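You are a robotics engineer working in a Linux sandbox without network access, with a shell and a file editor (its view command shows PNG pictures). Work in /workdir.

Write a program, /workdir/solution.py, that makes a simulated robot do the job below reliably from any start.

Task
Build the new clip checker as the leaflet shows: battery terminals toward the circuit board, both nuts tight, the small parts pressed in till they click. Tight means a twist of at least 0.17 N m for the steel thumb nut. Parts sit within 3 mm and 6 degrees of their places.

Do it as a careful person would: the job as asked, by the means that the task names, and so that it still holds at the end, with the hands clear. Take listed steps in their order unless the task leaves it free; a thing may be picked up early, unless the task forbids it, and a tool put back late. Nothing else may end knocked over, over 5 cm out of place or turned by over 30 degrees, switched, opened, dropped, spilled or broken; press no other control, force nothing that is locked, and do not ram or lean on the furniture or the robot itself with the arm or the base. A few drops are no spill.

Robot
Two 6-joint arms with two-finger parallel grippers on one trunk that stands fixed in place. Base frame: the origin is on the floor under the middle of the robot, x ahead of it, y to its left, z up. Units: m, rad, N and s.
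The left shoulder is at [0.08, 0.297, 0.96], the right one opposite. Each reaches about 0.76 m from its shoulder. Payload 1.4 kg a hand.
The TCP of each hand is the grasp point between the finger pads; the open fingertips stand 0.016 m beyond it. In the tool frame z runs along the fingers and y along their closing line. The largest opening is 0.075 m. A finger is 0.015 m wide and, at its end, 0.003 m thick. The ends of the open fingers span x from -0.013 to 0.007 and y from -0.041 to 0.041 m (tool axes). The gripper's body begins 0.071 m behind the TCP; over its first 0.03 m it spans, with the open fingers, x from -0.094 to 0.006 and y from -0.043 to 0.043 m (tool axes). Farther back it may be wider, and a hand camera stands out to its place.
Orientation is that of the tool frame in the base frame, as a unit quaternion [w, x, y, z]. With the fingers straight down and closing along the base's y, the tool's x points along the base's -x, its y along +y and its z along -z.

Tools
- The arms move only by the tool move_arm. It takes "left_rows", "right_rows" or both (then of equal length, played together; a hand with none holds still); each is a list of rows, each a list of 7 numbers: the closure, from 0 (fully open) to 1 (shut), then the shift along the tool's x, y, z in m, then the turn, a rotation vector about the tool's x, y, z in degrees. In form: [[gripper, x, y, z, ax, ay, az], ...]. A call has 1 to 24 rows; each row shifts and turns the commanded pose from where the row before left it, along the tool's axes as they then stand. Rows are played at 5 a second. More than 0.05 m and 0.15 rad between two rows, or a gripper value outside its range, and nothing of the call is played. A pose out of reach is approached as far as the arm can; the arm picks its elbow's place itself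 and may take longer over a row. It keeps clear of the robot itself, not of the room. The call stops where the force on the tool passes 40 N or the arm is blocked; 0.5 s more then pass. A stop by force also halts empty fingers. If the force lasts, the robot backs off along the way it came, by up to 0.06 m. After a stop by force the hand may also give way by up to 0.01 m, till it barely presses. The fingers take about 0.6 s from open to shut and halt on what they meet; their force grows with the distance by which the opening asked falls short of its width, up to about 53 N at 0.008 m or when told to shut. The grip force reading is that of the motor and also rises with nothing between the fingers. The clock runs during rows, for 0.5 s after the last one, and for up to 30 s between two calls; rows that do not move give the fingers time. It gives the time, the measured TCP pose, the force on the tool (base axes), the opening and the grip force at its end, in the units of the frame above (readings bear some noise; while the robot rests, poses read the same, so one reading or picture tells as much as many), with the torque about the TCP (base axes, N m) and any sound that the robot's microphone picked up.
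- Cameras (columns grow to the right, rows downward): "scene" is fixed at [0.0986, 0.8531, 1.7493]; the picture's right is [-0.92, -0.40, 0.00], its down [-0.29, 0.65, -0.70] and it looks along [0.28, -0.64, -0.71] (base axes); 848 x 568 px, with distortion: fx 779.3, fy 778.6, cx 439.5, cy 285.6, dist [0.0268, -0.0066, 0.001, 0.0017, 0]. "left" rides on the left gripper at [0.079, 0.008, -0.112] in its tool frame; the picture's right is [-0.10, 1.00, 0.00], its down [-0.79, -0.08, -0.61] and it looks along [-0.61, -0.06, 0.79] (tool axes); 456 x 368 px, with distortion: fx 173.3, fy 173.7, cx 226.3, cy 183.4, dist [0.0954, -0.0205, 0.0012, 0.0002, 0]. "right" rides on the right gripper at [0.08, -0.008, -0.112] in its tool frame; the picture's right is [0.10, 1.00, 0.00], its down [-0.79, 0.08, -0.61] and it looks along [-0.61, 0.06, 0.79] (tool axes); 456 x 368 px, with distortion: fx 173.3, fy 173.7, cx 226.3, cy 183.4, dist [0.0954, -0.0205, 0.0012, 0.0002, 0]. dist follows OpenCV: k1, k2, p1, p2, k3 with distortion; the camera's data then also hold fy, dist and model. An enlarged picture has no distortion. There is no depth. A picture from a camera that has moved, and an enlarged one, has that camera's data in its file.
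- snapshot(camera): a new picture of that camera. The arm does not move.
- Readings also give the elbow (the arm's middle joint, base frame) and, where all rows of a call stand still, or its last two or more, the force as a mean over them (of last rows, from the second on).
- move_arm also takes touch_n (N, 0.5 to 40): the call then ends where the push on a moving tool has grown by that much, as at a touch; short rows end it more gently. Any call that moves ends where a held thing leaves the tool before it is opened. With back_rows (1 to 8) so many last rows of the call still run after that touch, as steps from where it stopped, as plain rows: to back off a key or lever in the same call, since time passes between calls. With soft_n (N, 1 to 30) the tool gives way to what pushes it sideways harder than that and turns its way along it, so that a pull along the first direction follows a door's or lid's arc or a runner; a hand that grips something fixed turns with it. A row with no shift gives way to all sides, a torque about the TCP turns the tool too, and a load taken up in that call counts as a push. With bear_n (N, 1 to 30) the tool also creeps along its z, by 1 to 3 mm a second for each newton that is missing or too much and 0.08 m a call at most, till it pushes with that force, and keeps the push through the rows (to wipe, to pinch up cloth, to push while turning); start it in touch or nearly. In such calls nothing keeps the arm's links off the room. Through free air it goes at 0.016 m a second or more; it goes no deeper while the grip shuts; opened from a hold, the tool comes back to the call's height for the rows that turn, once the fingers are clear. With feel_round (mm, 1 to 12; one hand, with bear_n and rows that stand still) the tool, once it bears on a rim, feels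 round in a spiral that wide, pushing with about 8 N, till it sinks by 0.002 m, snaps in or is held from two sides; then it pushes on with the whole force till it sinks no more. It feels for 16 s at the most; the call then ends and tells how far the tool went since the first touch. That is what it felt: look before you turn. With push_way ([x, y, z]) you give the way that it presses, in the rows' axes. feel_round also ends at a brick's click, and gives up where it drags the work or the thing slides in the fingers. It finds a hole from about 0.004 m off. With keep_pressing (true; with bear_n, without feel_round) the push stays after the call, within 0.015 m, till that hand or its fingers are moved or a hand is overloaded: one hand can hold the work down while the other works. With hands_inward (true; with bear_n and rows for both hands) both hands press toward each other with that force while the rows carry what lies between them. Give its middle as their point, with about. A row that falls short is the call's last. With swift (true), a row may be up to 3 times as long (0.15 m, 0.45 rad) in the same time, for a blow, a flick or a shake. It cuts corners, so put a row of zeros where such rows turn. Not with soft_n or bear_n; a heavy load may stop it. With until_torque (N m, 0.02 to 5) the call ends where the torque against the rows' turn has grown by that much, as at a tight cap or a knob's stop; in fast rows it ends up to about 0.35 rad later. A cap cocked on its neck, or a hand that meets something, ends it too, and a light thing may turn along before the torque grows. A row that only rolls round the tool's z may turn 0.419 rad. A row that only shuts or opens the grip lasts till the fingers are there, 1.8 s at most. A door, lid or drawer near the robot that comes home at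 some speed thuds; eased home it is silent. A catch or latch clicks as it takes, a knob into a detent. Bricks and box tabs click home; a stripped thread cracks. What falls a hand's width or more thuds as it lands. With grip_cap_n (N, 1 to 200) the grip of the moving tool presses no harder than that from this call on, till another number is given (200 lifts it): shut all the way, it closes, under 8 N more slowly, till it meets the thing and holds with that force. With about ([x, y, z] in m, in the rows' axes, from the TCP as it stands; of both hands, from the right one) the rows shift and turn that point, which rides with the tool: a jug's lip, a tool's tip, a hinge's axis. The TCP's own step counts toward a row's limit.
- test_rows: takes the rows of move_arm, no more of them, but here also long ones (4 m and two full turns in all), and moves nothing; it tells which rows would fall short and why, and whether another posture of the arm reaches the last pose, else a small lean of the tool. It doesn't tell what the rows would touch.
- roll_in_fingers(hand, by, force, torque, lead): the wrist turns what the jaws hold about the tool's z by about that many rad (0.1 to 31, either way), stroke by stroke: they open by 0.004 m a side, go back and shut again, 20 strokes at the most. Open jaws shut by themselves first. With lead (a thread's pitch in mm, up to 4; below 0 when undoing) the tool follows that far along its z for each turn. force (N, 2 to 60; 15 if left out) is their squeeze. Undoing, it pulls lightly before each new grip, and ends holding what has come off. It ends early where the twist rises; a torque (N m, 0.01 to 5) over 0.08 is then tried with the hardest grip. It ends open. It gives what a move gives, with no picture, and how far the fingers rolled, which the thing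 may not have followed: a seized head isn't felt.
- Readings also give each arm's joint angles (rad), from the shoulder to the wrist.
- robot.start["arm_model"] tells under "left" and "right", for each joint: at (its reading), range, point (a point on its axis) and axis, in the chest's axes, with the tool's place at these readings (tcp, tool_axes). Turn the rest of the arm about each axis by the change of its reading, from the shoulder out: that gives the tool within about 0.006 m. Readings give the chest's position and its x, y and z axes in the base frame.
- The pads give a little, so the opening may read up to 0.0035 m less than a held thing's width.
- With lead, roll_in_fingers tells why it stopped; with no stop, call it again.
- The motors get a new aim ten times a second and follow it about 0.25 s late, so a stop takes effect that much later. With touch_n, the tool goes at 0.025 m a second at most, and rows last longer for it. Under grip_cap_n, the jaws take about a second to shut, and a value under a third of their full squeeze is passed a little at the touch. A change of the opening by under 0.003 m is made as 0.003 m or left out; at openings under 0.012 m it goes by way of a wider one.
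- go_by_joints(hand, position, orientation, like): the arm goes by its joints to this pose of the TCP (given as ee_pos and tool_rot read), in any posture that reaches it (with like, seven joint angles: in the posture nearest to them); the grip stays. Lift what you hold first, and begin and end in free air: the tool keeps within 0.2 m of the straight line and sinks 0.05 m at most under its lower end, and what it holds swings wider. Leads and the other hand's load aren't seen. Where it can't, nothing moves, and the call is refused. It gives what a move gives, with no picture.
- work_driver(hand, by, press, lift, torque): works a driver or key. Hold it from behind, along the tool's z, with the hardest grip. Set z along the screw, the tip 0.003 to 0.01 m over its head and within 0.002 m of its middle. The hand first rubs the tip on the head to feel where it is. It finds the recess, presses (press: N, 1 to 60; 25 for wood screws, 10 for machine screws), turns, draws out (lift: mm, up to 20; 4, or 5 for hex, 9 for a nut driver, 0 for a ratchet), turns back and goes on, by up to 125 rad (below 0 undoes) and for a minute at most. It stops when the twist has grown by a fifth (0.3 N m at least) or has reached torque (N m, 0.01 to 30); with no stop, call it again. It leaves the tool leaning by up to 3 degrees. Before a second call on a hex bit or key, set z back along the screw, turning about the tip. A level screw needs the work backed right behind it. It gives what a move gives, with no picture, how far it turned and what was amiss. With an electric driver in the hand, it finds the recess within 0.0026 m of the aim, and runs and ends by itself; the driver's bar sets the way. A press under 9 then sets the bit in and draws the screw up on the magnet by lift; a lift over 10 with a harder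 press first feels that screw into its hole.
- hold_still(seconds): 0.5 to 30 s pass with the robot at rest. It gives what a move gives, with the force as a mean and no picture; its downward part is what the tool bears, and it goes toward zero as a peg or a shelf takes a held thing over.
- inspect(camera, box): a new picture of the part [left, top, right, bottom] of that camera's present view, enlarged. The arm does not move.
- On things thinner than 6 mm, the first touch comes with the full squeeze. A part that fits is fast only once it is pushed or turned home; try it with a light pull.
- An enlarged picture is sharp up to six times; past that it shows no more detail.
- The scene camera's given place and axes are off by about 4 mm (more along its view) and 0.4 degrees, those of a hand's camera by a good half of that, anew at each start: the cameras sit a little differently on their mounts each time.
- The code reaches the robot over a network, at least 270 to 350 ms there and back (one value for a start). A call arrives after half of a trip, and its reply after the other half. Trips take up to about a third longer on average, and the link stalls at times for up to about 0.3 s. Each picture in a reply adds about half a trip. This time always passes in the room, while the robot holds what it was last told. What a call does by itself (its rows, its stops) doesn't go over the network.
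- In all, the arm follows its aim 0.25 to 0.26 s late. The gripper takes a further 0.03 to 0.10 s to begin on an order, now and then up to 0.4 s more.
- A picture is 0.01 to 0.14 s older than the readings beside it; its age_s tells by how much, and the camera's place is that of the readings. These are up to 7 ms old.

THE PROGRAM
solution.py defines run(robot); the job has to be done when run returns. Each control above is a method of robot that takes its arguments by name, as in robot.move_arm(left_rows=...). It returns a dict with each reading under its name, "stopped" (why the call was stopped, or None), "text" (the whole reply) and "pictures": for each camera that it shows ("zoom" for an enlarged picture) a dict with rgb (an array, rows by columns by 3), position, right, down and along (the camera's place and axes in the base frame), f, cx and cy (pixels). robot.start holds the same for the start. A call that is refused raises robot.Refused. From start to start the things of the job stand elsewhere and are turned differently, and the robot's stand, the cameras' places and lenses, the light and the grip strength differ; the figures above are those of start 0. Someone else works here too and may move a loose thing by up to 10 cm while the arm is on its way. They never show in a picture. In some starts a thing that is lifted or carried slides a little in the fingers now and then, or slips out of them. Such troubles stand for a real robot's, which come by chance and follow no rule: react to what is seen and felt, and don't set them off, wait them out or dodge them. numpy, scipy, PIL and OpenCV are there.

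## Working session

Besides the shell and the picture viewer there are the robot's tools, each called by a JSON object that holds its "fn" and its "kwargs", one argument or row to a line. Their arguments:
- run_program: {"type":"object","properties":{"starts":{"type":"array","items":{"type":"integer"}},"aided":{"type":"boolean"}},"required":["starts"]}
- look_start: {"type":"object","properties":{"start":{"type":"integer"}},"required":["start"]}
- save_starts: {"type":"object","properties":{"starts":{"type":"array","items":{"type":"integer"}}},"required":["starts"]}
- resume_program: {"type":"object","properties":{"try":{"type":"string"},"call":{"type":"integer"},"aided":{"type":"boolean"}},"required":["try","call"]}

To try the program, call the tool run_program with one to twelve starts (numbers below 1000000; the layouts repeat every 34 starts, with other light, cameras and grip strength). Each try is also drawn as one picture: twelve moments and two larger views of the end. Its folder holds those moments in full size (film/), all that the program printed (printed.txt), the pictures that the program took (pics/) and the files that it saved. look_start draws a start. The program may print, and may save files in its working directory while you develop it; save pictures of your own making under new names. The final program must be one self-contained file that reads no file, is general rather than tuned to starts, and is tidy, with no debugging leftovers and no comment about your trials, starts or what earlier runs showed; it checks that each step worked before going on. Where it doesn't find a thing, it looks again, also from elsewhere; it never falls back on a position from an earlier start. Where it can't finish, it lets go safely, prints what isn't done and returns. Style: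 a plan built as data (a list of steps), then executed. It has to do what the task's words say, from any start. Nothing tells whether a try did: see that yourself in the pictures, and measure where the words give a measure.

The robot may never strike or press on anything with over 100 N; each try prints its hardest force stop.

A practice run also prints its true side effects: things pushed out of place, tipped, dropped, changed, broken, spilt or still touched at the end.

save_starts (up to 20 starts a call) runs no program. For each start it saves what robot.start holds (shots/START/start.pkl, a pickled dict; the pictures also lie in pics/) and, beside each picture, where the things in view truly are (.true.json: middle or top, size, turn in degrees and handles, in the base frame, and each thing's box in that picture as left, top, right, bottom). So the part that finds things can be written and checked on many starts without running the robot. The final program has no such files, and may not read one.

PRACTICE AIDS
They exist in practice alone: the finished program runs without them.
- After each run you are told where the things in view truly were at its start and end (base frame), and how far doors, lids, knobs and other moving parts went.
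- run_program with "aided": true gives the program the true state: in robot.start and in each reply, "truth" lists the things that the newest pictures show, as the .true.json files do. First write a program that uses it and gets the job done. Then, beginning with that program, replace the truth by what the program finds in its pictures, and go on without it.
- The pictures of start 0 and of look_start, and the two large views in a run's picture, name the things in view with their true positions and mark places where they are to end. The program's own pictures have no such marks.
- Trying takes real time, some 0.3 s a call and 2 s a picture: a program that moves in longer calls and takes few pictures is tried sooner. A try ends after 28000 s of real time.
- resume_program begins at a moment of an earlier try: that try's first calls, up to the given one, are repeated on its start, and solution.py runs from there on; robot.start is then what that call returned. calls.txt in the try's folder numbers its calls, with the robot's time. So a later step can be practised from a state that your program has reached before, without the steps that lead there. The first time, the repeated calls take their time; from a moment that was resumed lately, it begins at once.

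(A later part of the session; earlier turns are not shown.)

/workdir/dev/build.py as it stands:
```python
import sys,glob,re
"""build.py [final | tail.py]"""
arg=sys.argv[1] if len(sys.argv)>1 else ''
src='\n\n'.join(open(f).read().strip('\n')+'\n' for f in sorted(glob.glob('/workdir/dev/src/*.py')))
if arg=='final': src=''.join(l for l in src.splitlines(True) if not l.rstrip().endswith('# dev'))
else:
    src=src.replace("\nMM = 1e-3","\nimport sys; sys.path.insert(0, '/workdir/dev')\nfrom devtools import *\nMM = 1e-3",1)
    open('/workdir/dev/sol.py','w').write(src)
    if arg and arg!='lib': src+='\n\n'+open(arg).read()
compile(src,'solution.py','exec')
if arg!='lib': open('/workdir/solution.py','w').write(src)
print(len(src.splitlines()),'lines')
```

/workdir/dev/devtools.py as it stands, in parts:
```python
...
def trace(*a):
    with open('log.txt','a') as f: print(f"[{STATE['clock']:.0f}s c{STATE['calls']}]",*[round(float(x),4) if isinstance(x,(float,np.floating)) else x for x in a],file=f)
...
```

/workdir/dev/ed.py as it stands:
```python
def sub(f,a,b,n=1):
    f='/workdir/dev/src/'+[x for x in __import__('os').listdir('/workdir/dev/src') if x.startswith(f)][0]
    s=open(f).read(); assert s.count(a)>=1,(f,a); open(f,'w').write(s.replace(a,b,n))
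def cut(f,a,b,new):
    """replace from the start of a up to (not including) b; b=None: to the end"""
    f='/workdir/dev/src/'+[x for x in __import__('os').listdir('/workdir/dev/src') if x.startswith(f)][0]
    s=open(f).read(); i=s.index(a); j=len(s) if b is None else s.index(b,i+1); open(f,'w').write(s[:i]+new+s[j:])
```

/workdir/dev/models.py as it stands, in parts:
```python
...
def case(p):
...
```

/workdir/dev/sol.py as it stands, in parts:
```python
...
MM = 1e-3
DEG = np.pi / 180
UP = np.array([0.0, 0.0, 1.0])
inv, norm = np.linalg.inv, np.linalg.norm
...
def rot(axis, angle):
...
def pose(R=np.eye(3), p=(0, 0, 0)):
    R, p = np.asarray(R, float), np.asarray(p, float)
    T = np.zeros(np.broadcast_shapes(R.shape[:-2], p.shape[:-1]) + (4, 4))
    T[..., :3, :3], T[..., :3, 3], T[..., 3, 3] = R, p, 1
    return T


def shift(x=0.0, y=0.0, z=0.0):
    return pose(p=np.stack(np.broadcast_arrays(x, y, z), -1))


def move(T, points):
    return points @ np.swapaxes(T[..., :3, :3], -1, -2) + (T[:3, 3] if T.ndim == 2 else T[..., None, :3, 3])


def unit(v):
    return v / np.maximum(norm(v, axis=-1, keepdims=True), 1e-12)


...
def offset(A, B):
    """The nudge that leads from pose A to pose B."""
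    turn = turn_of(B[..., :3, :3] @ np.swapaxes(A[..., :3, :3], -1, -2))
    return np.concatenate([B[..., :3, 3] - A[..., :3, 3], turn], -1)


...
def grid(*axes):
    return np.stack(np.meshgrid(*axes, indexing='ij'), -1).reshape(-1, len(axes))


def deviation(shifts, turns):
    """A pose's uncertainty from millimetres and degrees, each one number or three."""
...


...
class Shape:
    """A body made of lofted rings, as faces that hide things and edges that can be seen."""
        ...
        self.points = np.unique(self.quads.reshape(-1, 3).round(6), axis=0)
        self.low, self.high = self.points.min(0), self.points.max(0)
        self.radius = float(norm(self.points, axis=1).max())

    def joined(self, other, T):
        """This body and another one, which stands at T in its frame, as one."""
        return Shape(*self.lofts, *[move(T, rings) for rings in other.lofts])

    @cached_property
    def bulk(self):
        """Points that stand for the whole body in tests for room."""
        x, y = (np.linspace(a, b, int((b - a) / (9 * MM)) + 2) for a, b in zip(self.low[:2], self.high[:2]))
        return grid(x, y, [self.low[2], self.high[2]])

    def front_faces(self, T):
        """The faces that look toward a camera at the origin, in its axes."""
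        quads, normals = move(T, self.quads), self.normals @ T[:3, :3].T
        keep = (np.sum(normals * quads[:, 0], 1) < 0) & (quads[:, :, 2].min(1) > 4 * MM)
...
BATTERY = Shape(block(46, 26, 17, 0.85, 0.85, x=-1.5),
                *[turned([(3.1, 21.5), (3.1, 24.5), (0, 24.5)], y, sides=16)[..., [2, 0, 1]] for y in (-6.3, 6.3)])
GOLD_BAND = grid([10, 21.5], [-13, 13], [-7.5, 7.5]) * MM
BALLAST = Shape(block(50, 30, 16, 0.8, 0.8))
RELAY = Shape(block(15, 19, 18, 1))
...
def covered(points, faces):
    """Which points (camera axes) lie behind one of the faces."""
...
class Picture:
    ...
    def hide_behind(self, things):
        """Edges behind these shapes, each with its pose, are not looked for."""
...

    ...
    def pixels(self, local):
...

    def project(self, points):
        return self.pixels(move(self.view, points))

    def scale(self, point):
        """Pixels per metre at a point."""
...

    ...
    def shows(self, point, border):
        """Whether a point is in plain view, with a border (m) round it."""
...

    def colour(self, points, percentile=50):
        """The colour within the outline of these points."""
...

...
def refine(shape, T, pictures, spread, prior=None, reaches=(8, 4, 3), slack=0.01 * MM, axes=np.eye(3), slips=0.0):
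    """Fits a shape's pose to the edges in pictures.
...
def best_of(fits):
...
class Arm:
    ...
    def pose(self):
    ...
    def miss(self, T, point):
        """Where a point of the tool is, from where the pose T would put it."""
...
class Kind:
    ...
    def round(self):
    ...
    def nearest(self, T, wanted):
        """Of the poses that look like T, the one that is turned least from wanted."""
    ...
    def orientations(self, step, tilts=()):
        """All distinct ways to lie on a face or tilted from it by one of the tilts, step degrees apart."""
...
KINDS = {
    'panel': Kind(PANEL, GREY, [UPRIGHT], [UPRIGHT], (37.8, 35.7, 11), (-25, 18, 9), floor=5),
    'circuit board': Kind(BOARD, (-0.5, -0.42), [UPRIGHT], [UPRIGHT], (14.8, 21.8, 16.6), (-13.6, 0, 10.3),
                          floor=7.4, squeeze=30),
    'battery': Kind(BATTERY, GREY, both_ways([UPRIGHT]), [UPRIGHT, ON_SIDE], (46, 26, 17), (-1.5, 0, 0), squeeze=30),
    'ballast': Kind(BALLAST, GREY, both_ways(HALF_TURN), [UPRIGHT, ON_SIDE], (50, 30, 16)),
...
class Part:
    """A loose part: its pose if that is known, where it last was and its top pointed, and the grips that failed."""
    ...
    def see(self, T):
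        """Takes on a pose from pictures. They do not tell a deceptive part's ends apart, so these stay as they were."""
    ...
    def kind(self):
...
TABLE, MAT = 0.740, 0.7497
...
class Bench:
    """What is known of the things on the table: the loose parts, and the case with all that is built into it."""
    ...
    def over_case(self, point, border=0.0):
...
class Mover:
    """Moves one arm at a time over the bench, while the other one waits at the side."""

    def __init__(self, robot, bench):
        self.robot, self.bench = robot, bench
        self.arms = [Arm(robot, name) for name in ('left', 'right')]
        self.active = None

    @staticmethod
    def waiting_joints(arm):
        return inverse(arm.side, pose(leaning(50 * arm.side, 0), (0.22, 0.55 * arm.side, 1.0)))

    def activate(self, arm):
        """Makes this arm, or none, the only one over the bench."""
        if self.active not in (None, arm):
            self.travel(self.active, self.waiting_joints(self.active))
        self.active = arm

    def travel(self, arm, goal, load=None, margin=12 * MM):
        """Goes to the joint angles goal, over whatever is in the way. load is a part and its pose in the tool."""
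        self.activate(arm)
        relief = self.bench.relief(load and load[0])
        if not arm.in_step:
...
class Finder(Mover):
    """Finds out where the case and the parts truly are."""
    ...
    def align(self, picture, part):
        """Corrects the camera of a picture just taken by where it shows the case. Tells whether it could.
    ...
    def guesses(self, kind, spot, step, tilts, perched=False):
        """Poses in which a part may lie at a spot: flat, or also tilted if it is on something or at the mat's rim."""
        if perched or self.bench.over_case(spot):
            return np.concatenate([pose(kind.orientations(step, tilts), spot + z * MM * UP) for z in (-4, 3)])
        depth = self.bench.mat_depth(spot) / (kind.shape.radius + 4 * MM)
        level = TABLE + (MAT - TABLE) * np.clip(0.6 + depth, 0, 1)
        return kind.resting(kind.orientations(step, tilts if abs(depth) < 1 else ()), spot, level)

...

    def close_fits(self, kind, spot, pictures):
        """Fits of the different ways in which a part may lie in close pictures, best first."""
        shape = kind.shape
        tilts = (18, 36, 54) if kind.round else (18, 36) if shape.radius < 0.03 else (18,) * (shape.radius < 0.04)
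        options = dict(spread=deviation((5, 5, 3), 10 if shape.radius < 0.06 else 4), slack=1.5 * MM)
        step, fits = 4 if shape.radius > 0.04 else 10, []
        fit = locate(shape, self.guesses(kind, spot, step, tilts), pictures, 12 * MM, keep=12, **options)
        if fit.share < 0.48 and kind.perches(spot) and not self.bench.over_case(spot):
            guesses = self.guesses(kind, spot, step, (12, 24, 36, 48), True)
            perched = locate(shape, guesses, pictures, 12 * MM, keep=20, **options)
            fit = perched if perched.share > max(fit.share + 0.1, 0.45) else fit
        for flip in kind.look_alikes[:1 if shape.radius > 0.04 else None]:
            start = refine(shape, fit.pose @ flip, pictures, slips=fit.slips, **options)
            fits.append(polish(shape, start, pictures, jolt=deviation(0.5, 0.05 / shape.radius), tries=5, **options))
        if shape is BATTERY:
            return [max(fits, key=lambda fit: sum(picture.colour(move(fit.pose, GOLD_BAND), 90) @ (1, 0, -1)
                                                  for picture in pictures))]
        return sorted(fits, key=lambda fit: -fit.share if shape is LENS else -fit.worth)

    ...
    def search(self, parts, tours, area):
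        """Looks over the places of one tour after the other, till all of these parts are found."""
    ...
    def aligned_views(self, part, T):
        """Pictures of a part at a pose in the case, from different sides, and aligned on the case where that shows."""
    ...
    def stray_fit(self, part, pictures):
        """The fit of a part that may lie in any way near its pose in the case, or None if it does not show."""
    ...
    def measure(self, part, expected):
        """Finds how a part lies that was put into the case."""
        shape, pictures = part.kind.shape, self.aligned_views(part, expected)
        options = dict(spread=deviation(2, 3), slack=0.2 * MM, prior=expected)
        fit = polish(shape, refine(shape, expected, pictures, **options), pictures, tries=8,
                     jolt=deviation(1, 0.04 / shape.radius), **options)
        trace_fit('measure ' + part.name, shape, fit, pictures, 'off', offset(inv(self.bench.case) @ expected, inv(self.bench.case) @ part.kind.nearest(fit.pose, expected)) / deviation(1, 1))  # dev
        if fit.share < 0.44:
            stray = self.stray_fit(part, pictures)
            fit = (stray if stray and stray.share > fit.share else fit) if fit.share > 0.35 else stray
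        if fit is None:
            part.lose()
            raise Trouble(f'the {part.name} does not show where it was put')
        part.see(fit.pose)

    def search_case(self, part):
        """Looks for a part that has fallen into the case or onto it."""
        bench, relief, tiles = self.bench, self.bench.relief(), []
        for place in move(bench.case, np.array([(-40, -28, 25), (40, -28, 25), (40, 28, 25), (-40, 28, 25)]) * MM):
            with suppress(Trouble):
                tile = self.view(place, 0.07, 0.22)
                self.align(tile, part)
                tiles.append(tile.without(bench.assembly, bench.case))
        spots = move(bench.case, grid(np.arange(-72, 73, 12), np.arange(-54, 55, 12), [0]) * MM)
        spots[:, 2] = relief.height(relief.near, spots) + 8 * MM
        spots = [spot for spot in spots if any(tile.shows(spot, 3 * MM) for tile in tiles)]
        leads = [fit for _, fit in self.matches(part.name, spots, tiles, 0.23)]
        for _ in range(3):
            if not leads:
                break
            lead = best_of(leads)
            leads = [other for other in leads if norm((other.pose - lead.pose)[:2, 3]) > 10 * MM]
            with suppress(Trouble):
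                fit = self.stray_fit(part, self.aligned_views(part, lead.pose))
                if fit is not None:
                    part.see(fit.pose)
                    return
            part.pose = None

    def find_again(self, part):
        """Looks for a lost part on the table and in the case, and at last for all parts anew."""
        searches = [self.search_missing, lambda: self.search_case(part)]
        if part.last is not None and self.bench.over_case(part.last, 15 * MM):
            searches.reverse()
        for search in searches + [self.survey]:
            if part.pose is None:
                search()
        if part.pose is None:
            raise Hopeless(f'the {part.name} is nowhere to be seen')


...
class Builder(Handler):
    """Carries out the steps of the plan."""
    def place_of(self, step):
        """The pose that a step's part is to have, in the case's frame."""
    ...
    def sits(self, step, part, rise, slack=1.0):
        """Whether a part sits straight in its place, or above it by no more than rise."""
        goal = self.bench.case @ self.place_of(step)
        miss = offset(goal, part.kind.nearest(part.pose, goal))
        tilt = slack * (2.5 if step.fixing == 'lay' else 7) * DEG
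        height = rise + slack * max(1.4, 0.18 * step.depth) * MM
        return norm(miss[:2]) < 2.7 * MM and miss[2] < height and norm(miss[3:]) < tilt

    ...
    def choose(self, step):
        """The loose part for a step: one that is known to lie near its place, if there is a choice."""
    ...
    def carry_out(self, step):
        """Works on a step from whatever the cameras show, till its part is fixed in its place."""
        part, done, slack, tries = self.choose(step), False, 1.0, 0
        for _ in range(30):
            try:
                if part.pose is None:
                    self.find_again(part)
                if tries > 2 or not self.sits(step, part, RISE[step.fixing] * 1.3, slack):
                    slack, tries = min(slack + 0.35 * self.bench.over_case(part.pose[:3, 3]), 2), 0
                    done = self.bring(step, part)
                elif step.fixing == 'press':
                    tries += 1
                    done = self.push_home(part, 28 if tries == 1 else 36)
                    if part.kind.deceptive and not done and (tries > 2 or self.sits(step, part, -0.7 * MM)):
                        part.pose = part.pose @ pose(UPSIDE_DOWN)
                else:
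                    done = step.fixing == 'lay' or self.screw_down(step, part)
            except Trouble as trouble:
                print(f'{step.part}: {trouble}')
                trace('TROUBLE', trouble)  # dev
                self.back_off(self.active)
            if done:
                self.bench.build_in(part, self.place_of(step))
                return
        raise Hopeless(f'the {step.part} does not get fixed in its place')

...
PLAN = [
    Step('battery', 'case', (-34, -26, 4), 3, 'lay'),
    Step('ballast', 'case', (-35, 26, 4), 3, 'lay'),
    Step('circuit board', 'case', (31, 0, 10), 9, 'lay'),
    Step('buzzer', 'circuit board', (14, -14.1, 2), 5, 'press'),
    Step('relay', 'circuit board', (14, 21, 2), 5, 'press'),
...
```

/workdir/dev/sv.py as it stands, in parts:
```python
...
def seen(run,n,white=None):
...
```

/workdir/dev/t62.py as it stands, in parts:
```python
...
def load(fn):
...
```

```bash
cd /workdir; grep -h "measure \(battery\|ballast\|circuit\|panel\)" runs/03[2-7]*/log.txt | sed -e 's/  */ /g' | awk '{$1="";$2="";print}' | sed -e 's/len [0-9]* at \[[^]]*\]//' -e 's/\[[0-9, ]*\] share/share/' | sort | cut -c1-110
```

```text
  fit100 measure circuit board pics share 0.37  tilt 0.3 off [ 0. 0.11 -0.19 0.26 0.21 0.4 ]
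  fit100 measure panel pics share 0.22  tilt 3.2 off [-0.16 1.19 -3.28 -3.23 0.26 -0. ]
  fit107 measure circuit board pics share 0.45  tilt 0.4 off [ 0.22 -0.18 -0.19 0.28 0.28 0.17]
  fit107 measure panel pics share 0.63  tilt 0.1 off [-0.1 -0.03 0.08 0.08 0.09 0.01]
  fit108 measure panel pics share 0.59  tilt 0.0 off [-0.04 -0.13 0.09 -0. 0.01 -0.02]
  fit119 measure panel pics share 0.65  tilt 0.3 off [ 0.04 0.02 0.12 -0.29 -0.11 0.01]
  fit121 measure panel pics share 0.62  tilt 0.3 off [-0.05 0.01 0.09 0.27 0. -0.01]
  fit130 measure panel pics share 0.62  tilt 0.2 off [-0.07 -0.14 0.16 0.22 0.04 0.08]
  fit136 measure panel pics share 0.53  tilt 0.3 off [ 0.34 0.33 -4.42 0.09 0.25 0.06]
  fit250 measure panel pics share 0.48  tilt 1.3 off [ 0.07 0.85 -5.51 0.49 -1.22 -0.45]
  fit26 measure battery pics share 0.42  tilt 3.6 off [ 1.68 -1.27 -0.84 3.6 0.38 0.18]
  fit26 measure battery pics share 0.45  tilt 3.3 off [ 1.51 -1.25 -0.78 3.24 0.41 0.21]
  fit26 measure battery pics share 0.48  tilt 0.4 off [ 0.98 -0.65 -0.42 0.14 0.38 0.59]
  fit26 measure battery pics share 0.49  tilt 0.6 off [ 1.26 -0.72 0.02 0.5 -0.35 0.72]
  fit26 measure battery pics share 0.55  tilt 0.7 off [ 0.11 -1.29 -0.43 -0.65 -0.34 0.28]
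  fit26 measure battery pics share 0.55  tilt 1.0 off [-0.58 -1.06 -0.54 -0.66 0.76 0.24]
  fit26 measure battery pics share 0.56  tilt 0.8 off [ 0.02 -1.24 -0.44 -0.59 0.57 0.01]
  fit26 measure battery pics share 0.59  tilt 0.3 off [ 2.1 -0.87 -0.52 -0.17 0.25 0.55]
  fit28 measure battery pics share 0.53  tilt 0.2 off [ 0.48 -0.59 -0.28 0.21 -0.09 -0.03]
  fit28 measure battery pics share 0.56  tilt 12.0 off [-0.34 1.57 1.61 12.01 0.92 -0.84]
  fit28 measure battery pics share 0.58  tilt 0.7 off [ 1.27 -1.37 -0.3 -0.52 -0.43 -0.3 ]
  fit29 measure battery pics share 0.50  tilt 2.7 off [ 0.28 -0.98 -0.95 2.45 -1.18 0.08]
  fit30 measure battery pics share 0.50  tilt 0.7 off [ 0.19 -0.8 -0.7 -0.69 0.02 -0.1 ]
  fit30 measure battery pics share 0.50  tilt 1.2 off [ 0.91 -1.03 -0.79 -0.59 1.01 -0.31]
  fit30 measure battery pics share 0.52  tilt 1.1 off [-0.26 -0.9 -0.61 -0.46 1.03 -0.24]
  fit30 measure battery pics share 0.53  tilt 0.2 off [-0.44 -0.64 0.23 0.13 0.09 0.18]
  fit30 measure battery pics share 0.54  tilt 0.6 off [-0.14 -0.77 -0.65 -0.43 0.48 0.76]
  fit30 measure battery pics share 0.56  tilt 0.8 off [ 0.26 -0.72 0.32 -0.03 0.82 0.21]
  fit30 measure battery pics share 0.58  tilt 1.3 off [-0.69 -1.73 0.45 -0.5 1.17 0.53]
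  fit30 measure battery pics share 0.58  tilt 14.0 off [ 1.65 1.4 1.7 13.95 0.14 2.05]
  fit30 measure battery pics share 0.62  tilt 0.9 off [ 1. -0.45 -0.14 -0.51 0.8 0.05]
  fit30 measure battery pics share 0.62  tilt 3.3 off [ 0.5 -0.92 -1.08 3.29 0.05 -0.69]
  fit31 measure battery pics share 0.47  tilt 0.6 off [ 0.95 -1.02 -0.6 -0.08 0.6 0.63]
  fit31 measure battery pics share 0.47  tilt 11.7 off [ 0.03 -0.27 2.07 11.71 0.11 -0.86]
  fit31 measure battery pics share 0.49  tilt 1.0 off [ 2.03 -1.02 -0.47 -0.47 -0.86 -0.47]
  fit31 measure battery pics share 0.52  tilt 1.1 off [-0.02 -0.78 -0.74 -0.68 0.91 -0.51]
  fit32 measure battery pics share 0.52  tilt 1.1 off [ 0.22 -1.12 -0.28 -0.73 0.83 0.58]
  fit32 measure battery pics share 0.58  tilt 3.7 off [ 0.29 -0.98 -1.03 3.68 0.38 -0.3 ]
  fit35 measure ballast pics share 0.47  tilt 1.7 off [-0.21 -0.67 0.09 -0.45 -1.66 -0.19]
  fit35 measure ballast pics share 0.53  tilt 0.5 off [ 0.28 -0.59 -0.27 -0.02 -0.49 -0.32]
  fit35 measure ballast pics share 0.53  tilt 2.4 off [-0.52 -0.1 0.34 0.14 -2.37 0.05]
  fit35 measure battery pics share 0.58  tilt 1.7 off [ 0.63 -1.39 -0.7 -1.4 0.89 0.35]
  fit37 measure ballast pics share 0.51  tilt 1.6 off [ 0.2 -0.6 -0. -0.26 -1.59 0.59]
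  fit37 measure ballast pics share 0.56  tilt 1.4 off [-2.53 -0.65 1.62 0.55 1.34 0.44]
  fit37 measure battery pics share 0.57  tilt 1.6 off [ 0.36 -0.63 -0.85 -1.62 0.17 0.3 ]
  fit38 measure battery pics share 0.51  tilt 1.4 off [ 1.16 -0.79 -0.49 -1.29 -0.53 -0.78]
  fit39 measure ballast pics share 0.44  tilt 10.2 off [ 0.78 0.22 2.38 10.18 0.16 0.65]
  fit39 measure ballast pics share 0.45  tilt 0.2 off [ 1.18 -0.64 0.18 -0.17 0.13 -0.28]
  fit39 measure ballast pics share 0.47  tilt 0.8 off [ 1.25 -0.7 -0.16 0.73 -0.37 -0.22]
  fit39 measure ballast pics share 0.54  tilt 1.2 off [ 0.47 -0.39 -0.34 0.11 -1.17 0.36]
  fit39 measure battery pics share 0.58  tilt 2.6 off [ 0.41 -0.84 -1.21 2.55 0.14 0.06]
  fit40 measure ballast pics share 0.46  tilt 1.4 off [ 1.59 -0.94 0.06 -1.44 -0.14 -0.2 ]
  fit40 measure ballast pics share 0.47  tilt 2.2 off [ 0.8 -0.51 1.04 0.08 -2.19 0.32]
  fit40 measure battery pics share 0.53  tilt 3.6 off [ 0.95 -1.07 -1.13 3.61 0.38 -0.21]
  fit43 measure ballast pics share 0.39  tilt 1.6 off [ 1.22 -0.63 0.06 1.28 -1.03 -0.19]
  fit43 measure ballast pics share 0.42  tilt 0.6 off [ 0.91 -0.97 -0. -0.63 -0.12 -0.03]
  fit43 measure ballast pics share 0.52  tilt 0.3 off [ 0.71 -0.7 -0.28 0.17 -0.24 -0.08]
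  fit43 measure battery pics share 0.53  tilt 1.4 off [ 0.96 -0.79 0.41 0.13 -1.43 0.19]
  fit43 measure battery pics share 0.56  tilt 0.9 off [-0.26 -0.72 -0.64 0.55 0.66 -0.3 ]
  fit43 measure battery pics share 0.60  tilt 1.2 off [-0.18 -0.56 -0.44 -0.88 0.81 0.17]
  fit44 measure ballast pics share 0.49  tilt 1.6 off [ 0.91 -0.73 0.35 -1.57 -0.37 0.06]
  fit44 measure battery pics share 0.58  tilt 1.1 off [-0.15 -0.46 -0.65 -0.73 0.79 0.26]
  fit44 measure circuit board pics share 0.55  tilt 0.3 off [-0.49 -0.15 -0.1 -0.06 0.34 0.23]
  fit45 measure ballast pics share 0.47  tilt 4.0 off [ 0.88 0.03 -0.25 -1.42 3.74 -1.51]
  fit45 measure ballast pics share 0.49  tilt 1.3 off [ 0.88 -1.27 -0.45 0.66 -1.16 0.09]
  fit45 measure ballast pics share 0.53  tilt 0.4 off [ 0.68 -0.33 -0.35 0.3 -0.24 -0.17]
  fit46 measure ballast pics share 0.48  tilt 1.1 off [ 0.63 -0.59 0.42 -1.09 -0.29 -0.25]
  fit46 measure circuit board pics share 0.55  tilt 0.2 off [-0.45 0.54 -0.03 0.05 0.18 -0.15]
  fit46 measure circuit board pics share 0.56  tilt 0.3 off [-0.14 0.18 0.07 -0.1 0.33 0.06]
  fit47 measure ballast pics share 0.41  tilt 1.1 off [ 1.33 -0.93 -0. -1.1 0.18 -0.17]
  fit47 measure ballast pics share 0.46  tilt 0.4 off [ 1.15 -1.08 0.17 0.42 -0.04 0.31]
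  fit48 measure ballast pics share 0.51  tilt 0.8 off [ 0.76 -1.06 0.19 -0.79 -0.16 0.22]
  fit48 measure ballast pics share 0.55  tilt 0.4 off [ 0.2 -1.07 0.1 0.24 -0.27 0.03]
  fit48 measure ballast pics share 0.55  tilt 2.5 off [ 0.47 -0.74 -0.24 -0.29 -2.45 0.21]
  fit48 measure circuit board pics share 0.43  tilt 0.4 off [-0.18 0.06 0.05 0.34 0.25 0.6 ]
  fit48 measure circuit board pics share 0.47  tilt 0.6 off [ 0.08 0.75 0.15 0.21 0.51 -0.1 ]
  fit48 measure circuit board pics share 0.57  tilt 0.2 off [ 0.06 -0.52 0.04 0.04 0.15 -0.06]
  fit49 measure circuit board pics share 0.38  tilt 0.3 off [ 0.02 0.34 -0.1 0.26 0.07 0.15]
  fit52 measure ballast pics share 0.47  tilt 1.3 off [ 0.37 -0.81 0.21 -1.29 0.3 -0.08]
  fit52 measure circuit board pics share 0.54  tilt 0.3 off [-0.11 -0.22 -0.01 0.19 -0.28 0.19]
  fit52 measure circuit board pics share 0.57  tilt 0.3 off [ 0.23 0.71 0.04 -0.05 0.28 -0.22]
  fit53 measure circuit board pics share 0.49  tilt 0.2 off [-0.12 0.17 -0.08 -0.15 -0.07 0.43]
  fit53 measure circuit board pics share 0.51  tilt 0.6 off [ 0.19 0.26 -0.15 -0.28 0.5 -0.11]
  fit53 measure circuit board pics share 0.55  tilt 0.1 off [-0.29 -0.3 -0.19 0.02 0.09 -0.1 ]
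  fit53 measure circuit board pics share 0.59  tilt 0.3 off [-0.6 -0.18 -0.1 0.18 0.26 -0.05]
  fit54 measure circuit board pics share 0.37  tilt 0.3 off [-0.6 0.78 -0.19 0.2 0.18 0.2 ]
  fit54 measure circuit board pics share 0.50  tilt 0.2 off [-0.42 0.48 -0.06 0.2 -0.01 0.55]
  fit55 measure circuit board pics share 0.54  tilt 0.4 off [-0.48 -0.23 -0.34 -0.04 0.42 -0.12]
  fit56 measure ballast pics share 0.54  tilt 0.6 off [ 0.45 -0.12 0.12 -0.27 -0.56 -0.35]
  fit57 measure circuit board pics share 0.49  tilt 0.1 off [-0.48 -0.33 -0.04 -0.11 0.07 0.43]
  fit57 measure circuit board pics share 0.49  tilt 0.2 off [-0.41 0.29 0.07 0.23 0.08 0.72]
  fit57 measure circuit board pics share 0.51  tilt 0.2 off [-0.49 0.5 0.12 -0.17 0.01 0.04]
  fit57 measure circuit board pics share 0.55  tilt 0.2 off [-0.51 0.04 -0.06 -0.09 0.23 -0.09]
  fit59 measure ballast pics share 0.54  tilt 0.0 off [ 1.05 -1.09 0.13 -0. 0.04 0.39]
  fit60 measure circuit board pics share 0.53  tilt 0.3 off [ 0.16 0.27 -0.26 0.3 -0.05 0.08]
  fit61 measure ballast pics share 0.62  tilt 13.9 off [ -1.07 -3.94 5.1 -12.4 6.3 -0.21]
  fit61 measure battery pics share 0.58  tilt 1.4 off [-0.54 -0.83 -0.54 -0.96 0.99 -0.65]
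  fit61 measure circuit board pics share 0.50  tilt 0.2 off [-0.3 0.18 -0.12 -0.16 0.16 0.41]
  fit65 measure ballast pics share 0.47  tilt 0.7 off [ 0.6 -0.74 -0.31 -0.08 0.65 0.04]
  fit65 measure circuit board pics share 0.58  tilt 0.2 off [-0.49 0.48 0.03 -0.05 0.22 -0.01]
  fit68 measure circuit board pics share 0.54  tilt 0.2 off [-0.56 -0.4 -0.12 -0.05 0.23 0.07]
  fit69 measure panel pics share 0.53  tilt 0.2 off [-0.28 0.01 0.3 0.03 0.17 -0.01]
  fit70 measure ballast pics share 0.50  tilt 0.4 off [ 0.81 -0.98 0.32 -0.21 -0.31 -0.52]
  fit73 measure panel pics share 0.66  tilt 0.1 off [-0.01 0.02 0.12 -0.08 -0.11 -0.02]
  fit74 measure ballast pics share 0.49  tilt 6.2 off [-3. -0.52 2.81 -1.12 6.07 -1.36]
  fit75 measure panel pics share 0.46  tilt 1.9 off [-1.09 1.67 -2.83 1.31 1.32 0.85]
  fit75 measure panel pics share 0.60  tilt 0.2 off [-0.16 0.01 0.19 0.05 0.19 -0.01]
  fit77 measure circuit board pics share 0.45  tilt 0.3 off [-0.33 0.41 -0.12 0.32 0.11 -0.31]
  fit78 measure panel pics share 0.55  tilt 0.4 off [-0.24 -0.09 0.23 0.27 0.27 -0.03]
  fit79 measure ballast pics share 0.24  tilt 4.0 off [ 1.16 -2.84 -2.69 -0.34 -3.95 -0.09]
  fit79 measure circuit board pics share 0.53  tilt 0.3 off [-0.56 -0.1 -0.12 -0.01 0.3 -0.11]
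  fit79 measure panel pics share 0.59  tilt 0.5 off [ 0.08 0.01 0.27 -0.13 -0.47 -0.04]
  fit81 measure panel pics share 0.64  tilt 0.3 off [-0.06 -0.01 0.28 0.33 0.02 0.01]
  fit82 measure panel pics share 0.54  tilt 0.1 off [-0.01 0.02 0.2 -0.02 -0.14 -0.05]
  fit83 measure panel pics share 0.60  tilt 0.0 off [-0.05 -0.24 0.21 0.04 0.02 0.01]
  fit83 measure panel pics share 0.60  tilt 0.1 off [ 0.01 -0.02 -0.01 0.02 -0.12 -0.01]
  fit84 measure panel pics share 0.57  tilt 0.2 off [-0.23 -0.07 0.29 -0.13 -0.19 -0.08]
  fit84 measure panel pics share 0.59  tilt 0.4 off [ 0.05 -0.01 0.27 -0.12 -0.36 -0.08]
  fit85 measure panel pics share 0.56  tilt 0.0 off [ 0.11 -0.02 0.13 0.02 -0.02 0.01]
  fit86 measure panel pics share 0.64  tilt 0.4 off [-0.03 -0.2 0.15 -0.41 -0.05 -0.05]
  fit90 measure panel pics share 0.58  tilt 1.1 off [ 0.17 -0.25 0.89 0.28 -1.08 0.04]
  fit91 measure ballast pics share 0.50  tilt 1.8 off [ 1.74 -1.07 0.43 -0.44 1.74 -0.07]
  fit91 measure panel pics share 0.63  tilt 0.0 off [-0.02 -0.07 0.16 -0.02 -0. 0.02]
  fit92 measure panel pics share 0.55  tilt 0.3 off [-0.06 -0.05 0.13 -0.15 -0.26 -0.03]
  fit96 measure panel pics share 0.63  tilt 0.1 off [-0.09 -0.04 0.14 0.06 0.11 -0.01]
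  fit97 measure ballast pics share 0.42  tilt 0.5 off [ 0.78 -1. 0.17 0.12 -0.51 0.3 ]
  fit97 measure panel pics share 0.51  tilt 1.3 off [-0.59 1.12 -3.82 -1.26 0.12 0.14]
  fit99 measure panel pics share 0.54  tilt 0.2 off [-0.04 -0.01 -0.07 -0.01 0.19 0.03]
```

```bash
cd /workdir/dev; python3 build.py lib >/dev/null; cat > t80.py <<'E'
"""battery end test on all logged battery fits"""
from t62 import *
import re
PATCHES=[((1,0,0),grid([21.5],[-11,11],[-6.5,6.5]))]+[((0,s,0),grid([11.5,20],[13*s],[-6.5,6.5])) for s in(-1,1)]
FLIP=shift(-3*MM)@pose(rot(2,np.pi))
def gold(T,slips,pictures):
    out=[]
    for p,slip in zip(pictures,slips):
        tot=0;area=0
        for n,c in PATCHES:
            pts=move(T,c*MM)
            if (T[:3,:3]@n)@unit(p.camera[:3,3]-pts[0])>0.12:
                mask=np.zeros(p.rgb.shape[:2],np.uint8); cv2.fillConvexPoly(mask,cv2.convexHull((p.project(pts)+slip).round().astype(np.int32)),1)
                lv=np.log((p.rgb[mask>0]+10.)/(p.white+10)); s=(p.scale(T[:3,3])*MM)**2
                tot+=np.sum(lv[:,0]-lv[:,2]>0.3)/s; area+=len(lv)/s
        out.append((round(tot),round(area)))
    return out
if __name__=='__main__':
  items=[]
  for run in sorted(glob.glob('/workdir/runs/03[1-7]_start*')):
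    if not os.path.exists(run+'/log.txt'): continue
    for l in open(run+'/log.txt'):
        m=re.search(r'fit(\d+) battery pics \[([\d, ]+)\] share ([\d.]+) len \d+ at \[([^\]]*)\]',l)
        if m and float(m[3])>0.38: items.append((run,m[1],[int(n) for n in m[2].split(',')],np.array(m[4].split(),float)*MM))
  print(len(items)); res=[]
  for run,fn,ns,at in items:
    sts=sorted(glob.glob(run+'/state/*.pkl')) or [f'/workdir/cache/{run.split("start")[1]}.pkl']
    S=pickle.load(open(sts[0],'rb')); b=Bench([]); b.case=S['case']; F=Builder.__new__(Builder); F.bench=b
    P=[seen(run,n) for n in ns]
    for p in P: p.hide_behind([p.hand])
    fit=F.close_fits(KINDS['battery'],at,P)[0]
    opt=dict(spread=deviation((5,5,3),10),slack=1.5*MM)
    other=refine(BATTERY,fit.pose@FLIP,P,slips=fit.slips,**opt)
    print(run[-12:],fn,f'{fit.share:.2f} {other.share:.2f} up {fit.pose[2,2]:.1f}',gold(fit.pose,fit.slips,P),gold(fit.pose@FLIP,fit.slips,P),flush=True)
    res.append((run,fn,ns,fit))
  pickle.dump(res,open('/tmp/bat.pkl','wb'))
E
time python3 t80.py
```

```text
39
/031_start12 15 0.56 0.52 up 1.0 [(0, 0), (37, 37)] [(0, 0), (0, 215)]
s/031_start2 17 0.61 0.57 up 0.9 [(30, 30), (126, 126)] [(0, 37), (0, 107)]
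s/031_start3 11 0.53 0.50 up 1.0 [(0, 0), (29, 29)] [(0, 0), (0, 195)]
s/031_start5 16 0.65 0.62 up 1.0 [(0, 0), (73, 73)] [(0, 0), (0, 68)]
s/031_start7 15 0.63 0.59 up 1.0 [(0, 0), (28, 28)] [(0, 0), (0, 104)]
s/031_start9 13 0.64 0.59 up 1.0 [(0, 0), (73, 73)] [(0, 0), (0, 83)]
/032_start12 15 0.58 0.55 up 1.0 [(0, 0), (54, 54)] [(0, 0), (0, 68)]
/032_start13 17 0.69 0.66 up 1.0 [(0, 0), (195, 221)] [(0, 0), (0, 27)]
/032_start13 19 0.77 0.74 up 1.0 [(0, 0), (149, 191)] [(0, 0), (0, 0)]
/032_start17 16 0.54 0.53 up 1.0 [(0, 0), (159, 223)] [(0, 0), (0, 29)]
/032_start19 17 0.60 0.54 up 1.0 [(0, 0), (53, 53)] [(0, 128), (0, 49)]
s/032_start6 14 0.67 0.62 up 1.0 [(0, 0), (31, 31)] [(0, 0), (0, 198)]
s/032_start8 8 0.66 0.61 up 1.0 [(0, 0), (0, 0)] [(0, 0), (0, 163)]
/033_start10 14 0.62 0.59 up 1.0 [(0, 0), (160, 202)] [(0, 0), (0, 35)]
/033_start12 15 0.59 0.57 up 1.0 [(0, 0), (158, 185)] [(0, 0), (0, 0)]
/033_start13 17 0.77 0.76 up 1.0 [(0, 0), (141, 184)] [(0, 0), (0, 0)]
/033_start16 14 0.72 0.72 up 1.0 [(0, 0), (181, 218)] [(0, 0), (0, 0)]
/033_start17 16 0.59 0.56 up 1.0 [(0, 0), (53, 53)] [(0, 0), (0, 139)]
s/033_start4 15 0.65 0.64 up 1.0 [(0, 0), (146, 185)] [(0, 0), (0, 42)]
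/035_start12 15 0.54 0.56 up -1.0 [(0, 0), (152, 158)] [(0, 0), (0, 34)]
s/035_start2 17 0.56 0.51 up 0.9 [(34, 34), (85, 85)] [(0, 41), (0, 237)]
s/035_start3 11 0.44 0.41 up -1.0 [(0, 0), (0, 0)] [(0, 0), (0, 177)]
s/035_start3 34 0.60 0.59 up 1.0 [(0, 0), (140, 171)] [(0, 0), (0, 24)]
s/035_start5 16 0.58 0.55 up 1.0 [(0, 0), (0, 0)] [(0, 0), (0, 155)]
s/035_start7 15 0.65 0.63 up 1.0 [(0, 0), (140, 154)] [(0, 0), (0, 0)]
s/035_start9 13 0.64 0.58 up 1.0 [(0, 0), (74, 74)] [(0, 0), (0, 85)]
s/036_start0 16 0.57 0.57 up 1.0 [(0, 0), (153, 183)] [(0, 0), (0, 0)]
s/036_start1 12 0.59 0.57 up 1.0 [(0, 0), (149, 206)] [(0, 0), (0, 26)]
/036_start11 15 0.68 0.63 up 1.0 [(0, 0), (35, 35)] [(0, 19), (0, 38)]
s/036_start6 14 0.69 0.66 up 1.0 [(0, 0), (155, 200)] [(0, 0), (0, 0)]
s/036_start7 15 0.63 0.59 up 1.0 [(0, 0), (27, 27)] [(0, 0), (0, 110)]
s/036_start8 8 0.66 0.62 up 1.0 [(0, 0), (0, 0)] [(0, 0), (0, 162)]
/037_start14 11 0.66 0.71 up -1.0 [(0, 0), (1, 167)] [(0, 0), (27, 27)]
/037_start15 9 0.75 0.74 up 0.9 [(46, 71), (63, 63)] [(0, 0), (0, 81)]
/037_start17 16 0.60 0.57 up 1.0 [(0, 0), (56, 56)] [(0, 0), (0, 140)]
/037_start18 16 0.63 0.61 up 1.0 [(0, 0), (75, 75)] [(0, 0), (0, 61)]
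/037_start18 34 0.68 0.67 up 1.0 [(0, 0), (155, 203)] [(0, 0), (0, 0)]
/037_start19 17 0.58 0.52 up 1.0 [(44, 44), (0, 0)] [(0, 87), (0, 98)]
s/037_start4 15 0.58 0.55 up 1.0 [(0, 0), (0, 0), (85, 118)] [(0, 0), (0, 145), (0, 46)]
real	0m29.994s
user	0m29.247s
sys	0m0.507s
```

```bash
cd /workdir/dev; cat > e40.py <<'E'
from ed import *
sub('b_',"""GOLD_BAND = grid([10, 21.5], [-13, 13], [-7.5, 7.5]) * MM
""","""# Points on the gold band at a battery's terminals, and the normals there: on its end and on its narrow sides.
GOLD_BAND = np.r_[grid([21.5], [-11, -1.5, 1.5, 11], [-5, -2, 2, 5], [1], [0], [0]),
                  *[grid([12, 14.5, 17, 19.5], [13 * side], [-5, 0, 5], [0], [side], [0]) for side in (-1, 1)]]
END_FOR_END = pose(rot(2, np.pi), (-3 * MM, 0, 0))
""")
sub('c_',"""    @cached_property
    def spots(self):""","""    def gold_shown(self, T, slip):
        \"\"\"How much more of the band of a battery at this pose shows golden than not.\"\"\"
        local, normals = move(self.view @ T, GOLD_BAND[:, :3] * MM), GOLD_BAND[:, 3:] @ (self.view @ T)[:3, :3].T
        facing = -np.sum(normals * unit(local), 1)
        col, row = np.clip(self.pixels(local) + slip + 0.5, 0, self.size - 1).astype(int).T
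        golden = np.log((self.rgb[row, col] + 10.0) / (self.white + 10)) @ (1, 0, -1) > 0.3
        return np.sum(facing * (2 * golden - 1), where=(facing > 0.12) & ~covered(local, self.screens))

    @cached_property
    def spots(self):""")
sub('g_',"""        if perched or self.bench.over_case(spot):
            return np.concatenate([pose(kind.orientations(step, tilts), spot + z * MM * UP) for z in (-4, 3)])
""","""        if perched or self.bench.over_case(spot):
            heights = [z for z in (3, -4, -11, -18) if z > -5 or not perched and spot[2] + z * MM > MAT + 8 * MM]
            return np.concatenate([pose(kind.orientations(step, tilts), spot + z * MM * UP) for z in heights])
""")
sub('g_',"""            return [max(fits, key=lambda fit: sum(picture.colour(move(fit.pose, GOLD_BAND), 90) @ (1, 0, -1)
                                                  for picture in pictures))]
""","""            return [max(fits, key=lambda fit: self.gold_lead(fit, pictures))]
""")
sub('g_',"""    def close_fits(self, kind, spot, pictures):""","""    @staticmethod
    def gold_lead(fit, pictures):
        \"\"\"How much better the pictures show the gold band at the terminals of a fitted battery than at its foot.\"\"\"
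        return sum(picture.gold_shown(fit.pose, slip) - picture.gold_shown(fit.pose @ END_FOR_END, slip)
                   for picture, slip in zip(pictures, fit.slips))

    def close_fits(self, kind, spot, pictures):""")
sub('g_',"""        part.see(fit.pose)

    def search_case(self, part):
        \"\"\"Looks for a part that has fallen into the case or onto it.\"\"\"
""","""        trace('  gold', shape is BATTERY and self.gold_lead(fit, pictures))  # dev
        part.see(fit.pose @ END_FOR_END if shape is BATTERY and self.gold_lead(fit, pictures) < -2 else fit.pose)

    def find_in_case(self, part, T):
        \"\"\"Looks closely for a part near a pose in the case, and notes its pose if it shows.\"\"\"
        fit = None
        with suppress(Trouble):
            fit = self.stray_fit(part, self.aligned_views(part, T))
        part.see(T if fit is None else fit.pose)
        if fit is None:
            part.pose = None

    def search_case(self, part):
        \"\"\"Looks for a part that has fallen into the case or onto it.\"\"\"
""")
sub('g_',"""        spots = [spot for spot in spots if any(tile.shows(spot, 3 * MM) for tile in tiles)]
""","""        spots = [spot for spot in spots[np.argsort(spots[:, 2])] if any(tile.shows(spot, 3 * MM) for tile in tiles)]
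""")
cut('g_',"""        for _ in range(3):
            if not leads:""","""        if part.pose is None:
            raise Hopeless""","""        for _ in range(3):
            if leads and part.pose is None:
                lead = best_of(leads)
                leads = [other for other in leads if norm((other.pose - lead.pose)[:2, 3]) > 10 * MM]
                self.find_in_case(part, lead.pose)

    def find_again(self, part, goal):
        \"\"\"Looks for a lost part at its goal, in the case and on the table, and for all parts anew.\"\"\"
        searches = [self.search_missing, lambda: self.search_case(part), lambda: self.find_in_case(part, goal)]
        if part.last is not None and self.bench.over_case(part.last, 15 * MM):
            searches.reverse()
        for search in searches + [self.survey] + searches:
            if part.pose is None:
                search()
""")
sub('j_',"self.find_again(part)","self.find_again(part, self.bench.case @ self.place_of(step))")
sub('j_',"""        tilt = slack * (2.5 if step.fixing == 'lay' else 7) * DEG
""","""        tilt = slack * (2.5 if step.fixing == 'lay' else 7) * DEG + np.clip(-miss[2] / (20 * MM), 0, 2 * DEG)
""")
E
cat ed.py; PYTHONPATH=. python3 e40.py; grep -n "def grid" -A4 src/a_*; sed -n '/def find_in_case/,$p' src/g_*
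```

```text
def sub(f,a,b,n=1):
    f='/workdir/dev/src/'+[x for x in __import__('os').listdir('/workdir/dev/src') if x.startswith(f)][0]
    s=open(f).read(); assert s.count(a)>=1,(f,a); open(f,'w').write(s.replace(a,b,n))
def cut(f,a,b,new):
    """replace from the start of a up to (not including) b; b=None: to the end"""
    f='/workdir/dev/src/'+[x for x in __import__('os').listdir('/workdir/dev/src') if x.startswith(f)][0]
    s=open(f).read(); i=s.index(a); j=len(s) if b is None else s.index(b,i+1); open(f,'w').write(s[:i]+new+s[j:])
84:def grid(*axes):
85-    return np.stack(np.meshgrid(*axes, indexing='ij'), -1).reshape(-1, len(axes))
86-
87-
88-def deviation(shifts, turns):
    def find_in_case(self, part, T):
        """Looks closely for a part near a pose in the case, and notes its pose if it shows."""
        fit = None
        with suppress(Trouble):
            fit = self.stray_fit(part, self.aligned_views(part, T))
        part.see(T if fit is None else fit.pose)
        if fit is None:
            part.pose = None

    def search_case(self, part):
        """Looks for a part that has fallen into the case or onto it."""
        bench, relief, tiles = self.bench, self.bench.relief(), []
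        for place in move(bench.case, np.array([(-40, -28, 25), (40, -28, 25), (40, 28, 25), (-40, 28, 25)]) * MM):
            with suppress(Trouble):
                tile = self.view(place, 0.07, 0.22)
                self.align(tile, part)
                tiles.append(tile.without(bench.assembly, bench.case))
        spots = move(bench.case, grid(np.arange(-72, 73, 12), np.arange(-54, 55, 12), [0]) * MM)
        spots[:, 2] = relief.height(relief.near, spots) + 8 * MM
        spots = [spot for spot in spots[np.argsort(spots[:, 2])] if any(tile.shows(spot, 3 * MM) for tile in tiles)]
        leads = [fit for _, fit in self.matches(part.name, spots, tiles, 0.23)]
        for _ in range(3):
            if leads and part.pose is None:
                lead = best_of(leads)
                leads = [other for other in leads if norm((other.pose - lead.pose)[:2, 3]) > 10 * MM]
                self.find_in_case(part, lead.pose)

    def find_again(self, part, goal):
        """Looks for a lost part at its goal, in the case and on the table, and for all parts anew."""
        searches = [self.search_missing, lambda: self.search_case(part), lambda: self.find_in_case(part, goal)]
        if part.last is not None and self.bench.over_case(part.last, 15 * MM):
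            searches.reverse()
        for search in searches + [self.survey] + searches:
            if part.pose is None:
                search()
        if part.pose is None:
            raise Hopeless(f'the {part.name} is nowhere to be seen')
```

```bash
cd /workdir/dev; cat > e41.py <<'E'
from ed import *
cut('b_',"GOLD_BAND = np.r_[","END_FOR_END","""GOLD_BAND = np.concatenate([grid([21.5], [-11, -1.5, 1.5, 11], [-5, -2, 2, 5], [1], [0], [0])]
                           + [grid([12, 14.5, 17, 19.5], [13 * side], [-5, 0, 5], [0], [side], [0]) for side in (-1, 1)])
""")
sub('g_',"""        part.see(T if fit is None else fit.pose)
        if fit is None:
            part.pose = None
""","""        if fit is None:
            part.pose = None
        else:
            part.see(fit.pose)
""")
E
PYTHONPATH=. python3 e41.py; python3 build.py lib; cat > t81.py <<'E'
from t62 import *
import re
def finder(run,k=0):
    S=pickle.load(open(run+f'/state/{k}.pkl','rb')); b=Bench([Part(n,T) for n,T in S['parts']]); b.case=S['case']; b.assembly=Shape(*S['lofts']); b.seats=S['seats']
    F=Builder.__new__(Builder); F.bench=b; return F
def aligned(F,run,ns,part):
    P=[seen(run,n) for n in ns]
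    for p in P:
        F.active=type('A',(),dict(opening=p.opening,pose=p.tool)); F.align(p,part)
    return P
if __name__=='__main__':
  print('examine',[round(Finder.gold_lead(fit,[ (lambda p:(p.hide_behind([p.hand]),p)[1])(seen(run,n)) for n in ns])) for run,fn,ns,fit in pickle.load(open('/tmp/bat.pkl','rb'))])
  for run in sorted(glob.glob('/workdir/runs/03[2-7]_start*')):
    if not os.path.exists(run+'/state/0.pkl'): continue
    for l in open(run+'/log.txt'):
        m=re.search(r'fit(\d+) (measure|stray) battery pics \[([\d, ]+)\]',l)
        if not m: continue
        F=finder(run); part=F.choose(PLAN[0]); goal=F.bench.case@F.place_of(PLAN[0]); part.pose=goal
        P=aligned(F,run,[int(n) for n in m[3].split(',')],part); F.aligned_views=lambda *a:P
        s=F.stray_fit(part,P); out=f'stray {s.share:.2f} {(offset(goal,part.kind.nearest(s.pose,goal))/deviation(1,1)).round(0)}' if s else 'stray none'
        if m[2]=='measure':
            F.measure(part,goal); out+=f" {open('log.txt').readlines()[-1].split('gold')[1].strip()} sits {F.sits(PLAN[0],part,0)}"
        print(run[-11:],m[1],m[2],out,flush=True)
E
time python3 t81.py
```

```text
2259 lines
examine [13, 25, 12, 11, 8, 12, 10, 11, 7, 5, 14, 12, 6, 11, 7, 7, 7, 12, 12, 12, 27, 7, 9, 6, 7, 12, 8, 5, 9, 7, 8, 7, -11, 13, 13, 11, 7, 13, 14]
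032_start12 30 measure stray 0.37 [ 2. -4. -0. -3. -3.  1.] 12.7 sits True
032_start13 30 measure stray 0.39 [ 2. -1. -0.  0. -9.  1.] 15.49 sits False
032_start13 39 measure stray 0.52 [-1. -2. -2.  0.  1. -0.] 15.0499 sits True
032_start17 26 measure stray none 11.9123 sits True
032_start17 27 stray stray none
032_start17 44 measure stray 0.51 [-1. -0. -2. -0.  2. -0.] 14.2821 sits True
032_start19 31 measure stray 0.37 [-1.  1. -0.  2.  0. -1.] 11.8595 sits True
/032_start6 26 measure stray 0.41 [ 1.  2.  4.  0. -1.  1.] 6.384 sits True
/032_start8 26 measure stray 0.43 [-0.  1.  8.  0. -1.  1.] 13.1945 sits True
033_start10 30 measure stray none 11.6248 sits True
033_start12 31 measure stray 0.40 [-0. -2.  0. -1. -0. -1.] 13.2504 sits True
033_start13 26 measure stray 0.39 [-2.  4.  0.  3. -0. -0.] 11.8926 sits True
033_start16 28 measure stray 0.45 [  1.   0.  -1.   1. -13.  -1.] 8.8147 sits False
033_start16 37 measure stray 0.45 [-0. -1.  0. -0.  2.  0.] 16.8193 sits True
033_start17 26 measure stray none 12.2314 sits True
033_start17 35 measure stray 0.52 [-2. -2. -1.  0.  1.  0.] 14.827 sits True
/033_start4 32 measure stray 0.52 [-2. -0. -1. -0. -3. -0.] 11.2091 sits True
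/033_start4 40 stray stray 0.35 [-1. -1.  9.  0. -1. -0.]
/033_start4 48 stray stray 0.40 [1. 1. 5. 1. 1. 0.]
/033_start4 61 measure stray 0.39 [-1.  1. -1.  2.  0. -1.] 11.4419 sits True
035_start12 29 measure stray 0.42 [-2.  2. -2. -0.  1.  0.] 12.6379 sits True
035_start12 38 measure stray 0.39 [-2.  2. -2.  0.  2. -1.] 18.7739 sits True
/035_start2 30 measure stray 0.38 [-2.  4.  1.  4.  1. -0.] 11.1667 sits True
/035_start3 43 measure stray 0.45 [ 1. -3.  2. -2. -1. -0.] 21.1146 sits True
/035_start5 32 measure stray 0.44 [-2.  2.  1.  3. -0.  1.] 20.3095 sits True
/035_start7 30 measure stray 0.48 [-2. -0.  2.  1. -0.  0.] 21.9512 sits True
/035_start9 31 measure stray none 10.4684 sits True
/036_start0 30 measure stray 0.39 [-1.  2.  6.  2. -0.  0.] 22.752 sits True
/036_start1 26 measure stray 0.37 [ 1. -3.  4. -1. -2.  0.] 18.2777 sits True
036_start11 26 measure stray 0.40 [-1. -6.  7. -3. -3.  0.] 9.3866 sits True
/036_start6 26 measure stray 0.34 [-4.  1.  1.  2.  0. -0.] 8.5901 sits True
/036_start7 30 measure stray 0.45 [-0. -2.  4. -1. -0.  0.] 20.5979 sits True
/036_start8 28 measure stray 0.36 [-3.  2.  2.  3.  1. -1.] 13.1781 sits True
037_start14 28 measure stray 0.44 [  -2.    1.   -4. -179.    0.    1.] -15.1066 sits False
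037_start15 31 measure stray 0.40 [  0.   3.   2.   2. -11.  -1.] 16.9342 sits False
037_start15 40 measure stray 0.46 [-0. -3. -1.  0. -1.  0.] 8.9675 sits True
037_start15 48 stray stray 0.36 [-3.  1. 13.  4. -0.  0.]
037_start15 56 stray stray none
037_start15 59 stray stray 0.44 [  0. -11.   3.  56.  24.  83.]
037_start15 62 stray stray 0.38 [ 1.  1.  1.  6. -4. -1.]
037_start17 30 measure stray 0.43 [ 1.  3.  1.  4. -3. -0.] 11.5013 sits True
037_start18 43 measure stray 0.38 [ 2.  3.  8.  1. -2.  1.] 10.5623 sits True
037_start19 30 measure stray 0.38 [-2.  1. -1.  2.  0. -0.] 12.512 sits True
/037_start4 30 measure stray 0.51 [-1. -2. -1.  0.  1. -1.] 10.9298 sits True
/037_start4 43 measure stray 0.53 [-1. -1. -2.  0.  1. -0.] 14.3177 sits True
real	3m26.705s
user	3m25.682s
sys	0m0.742s
```

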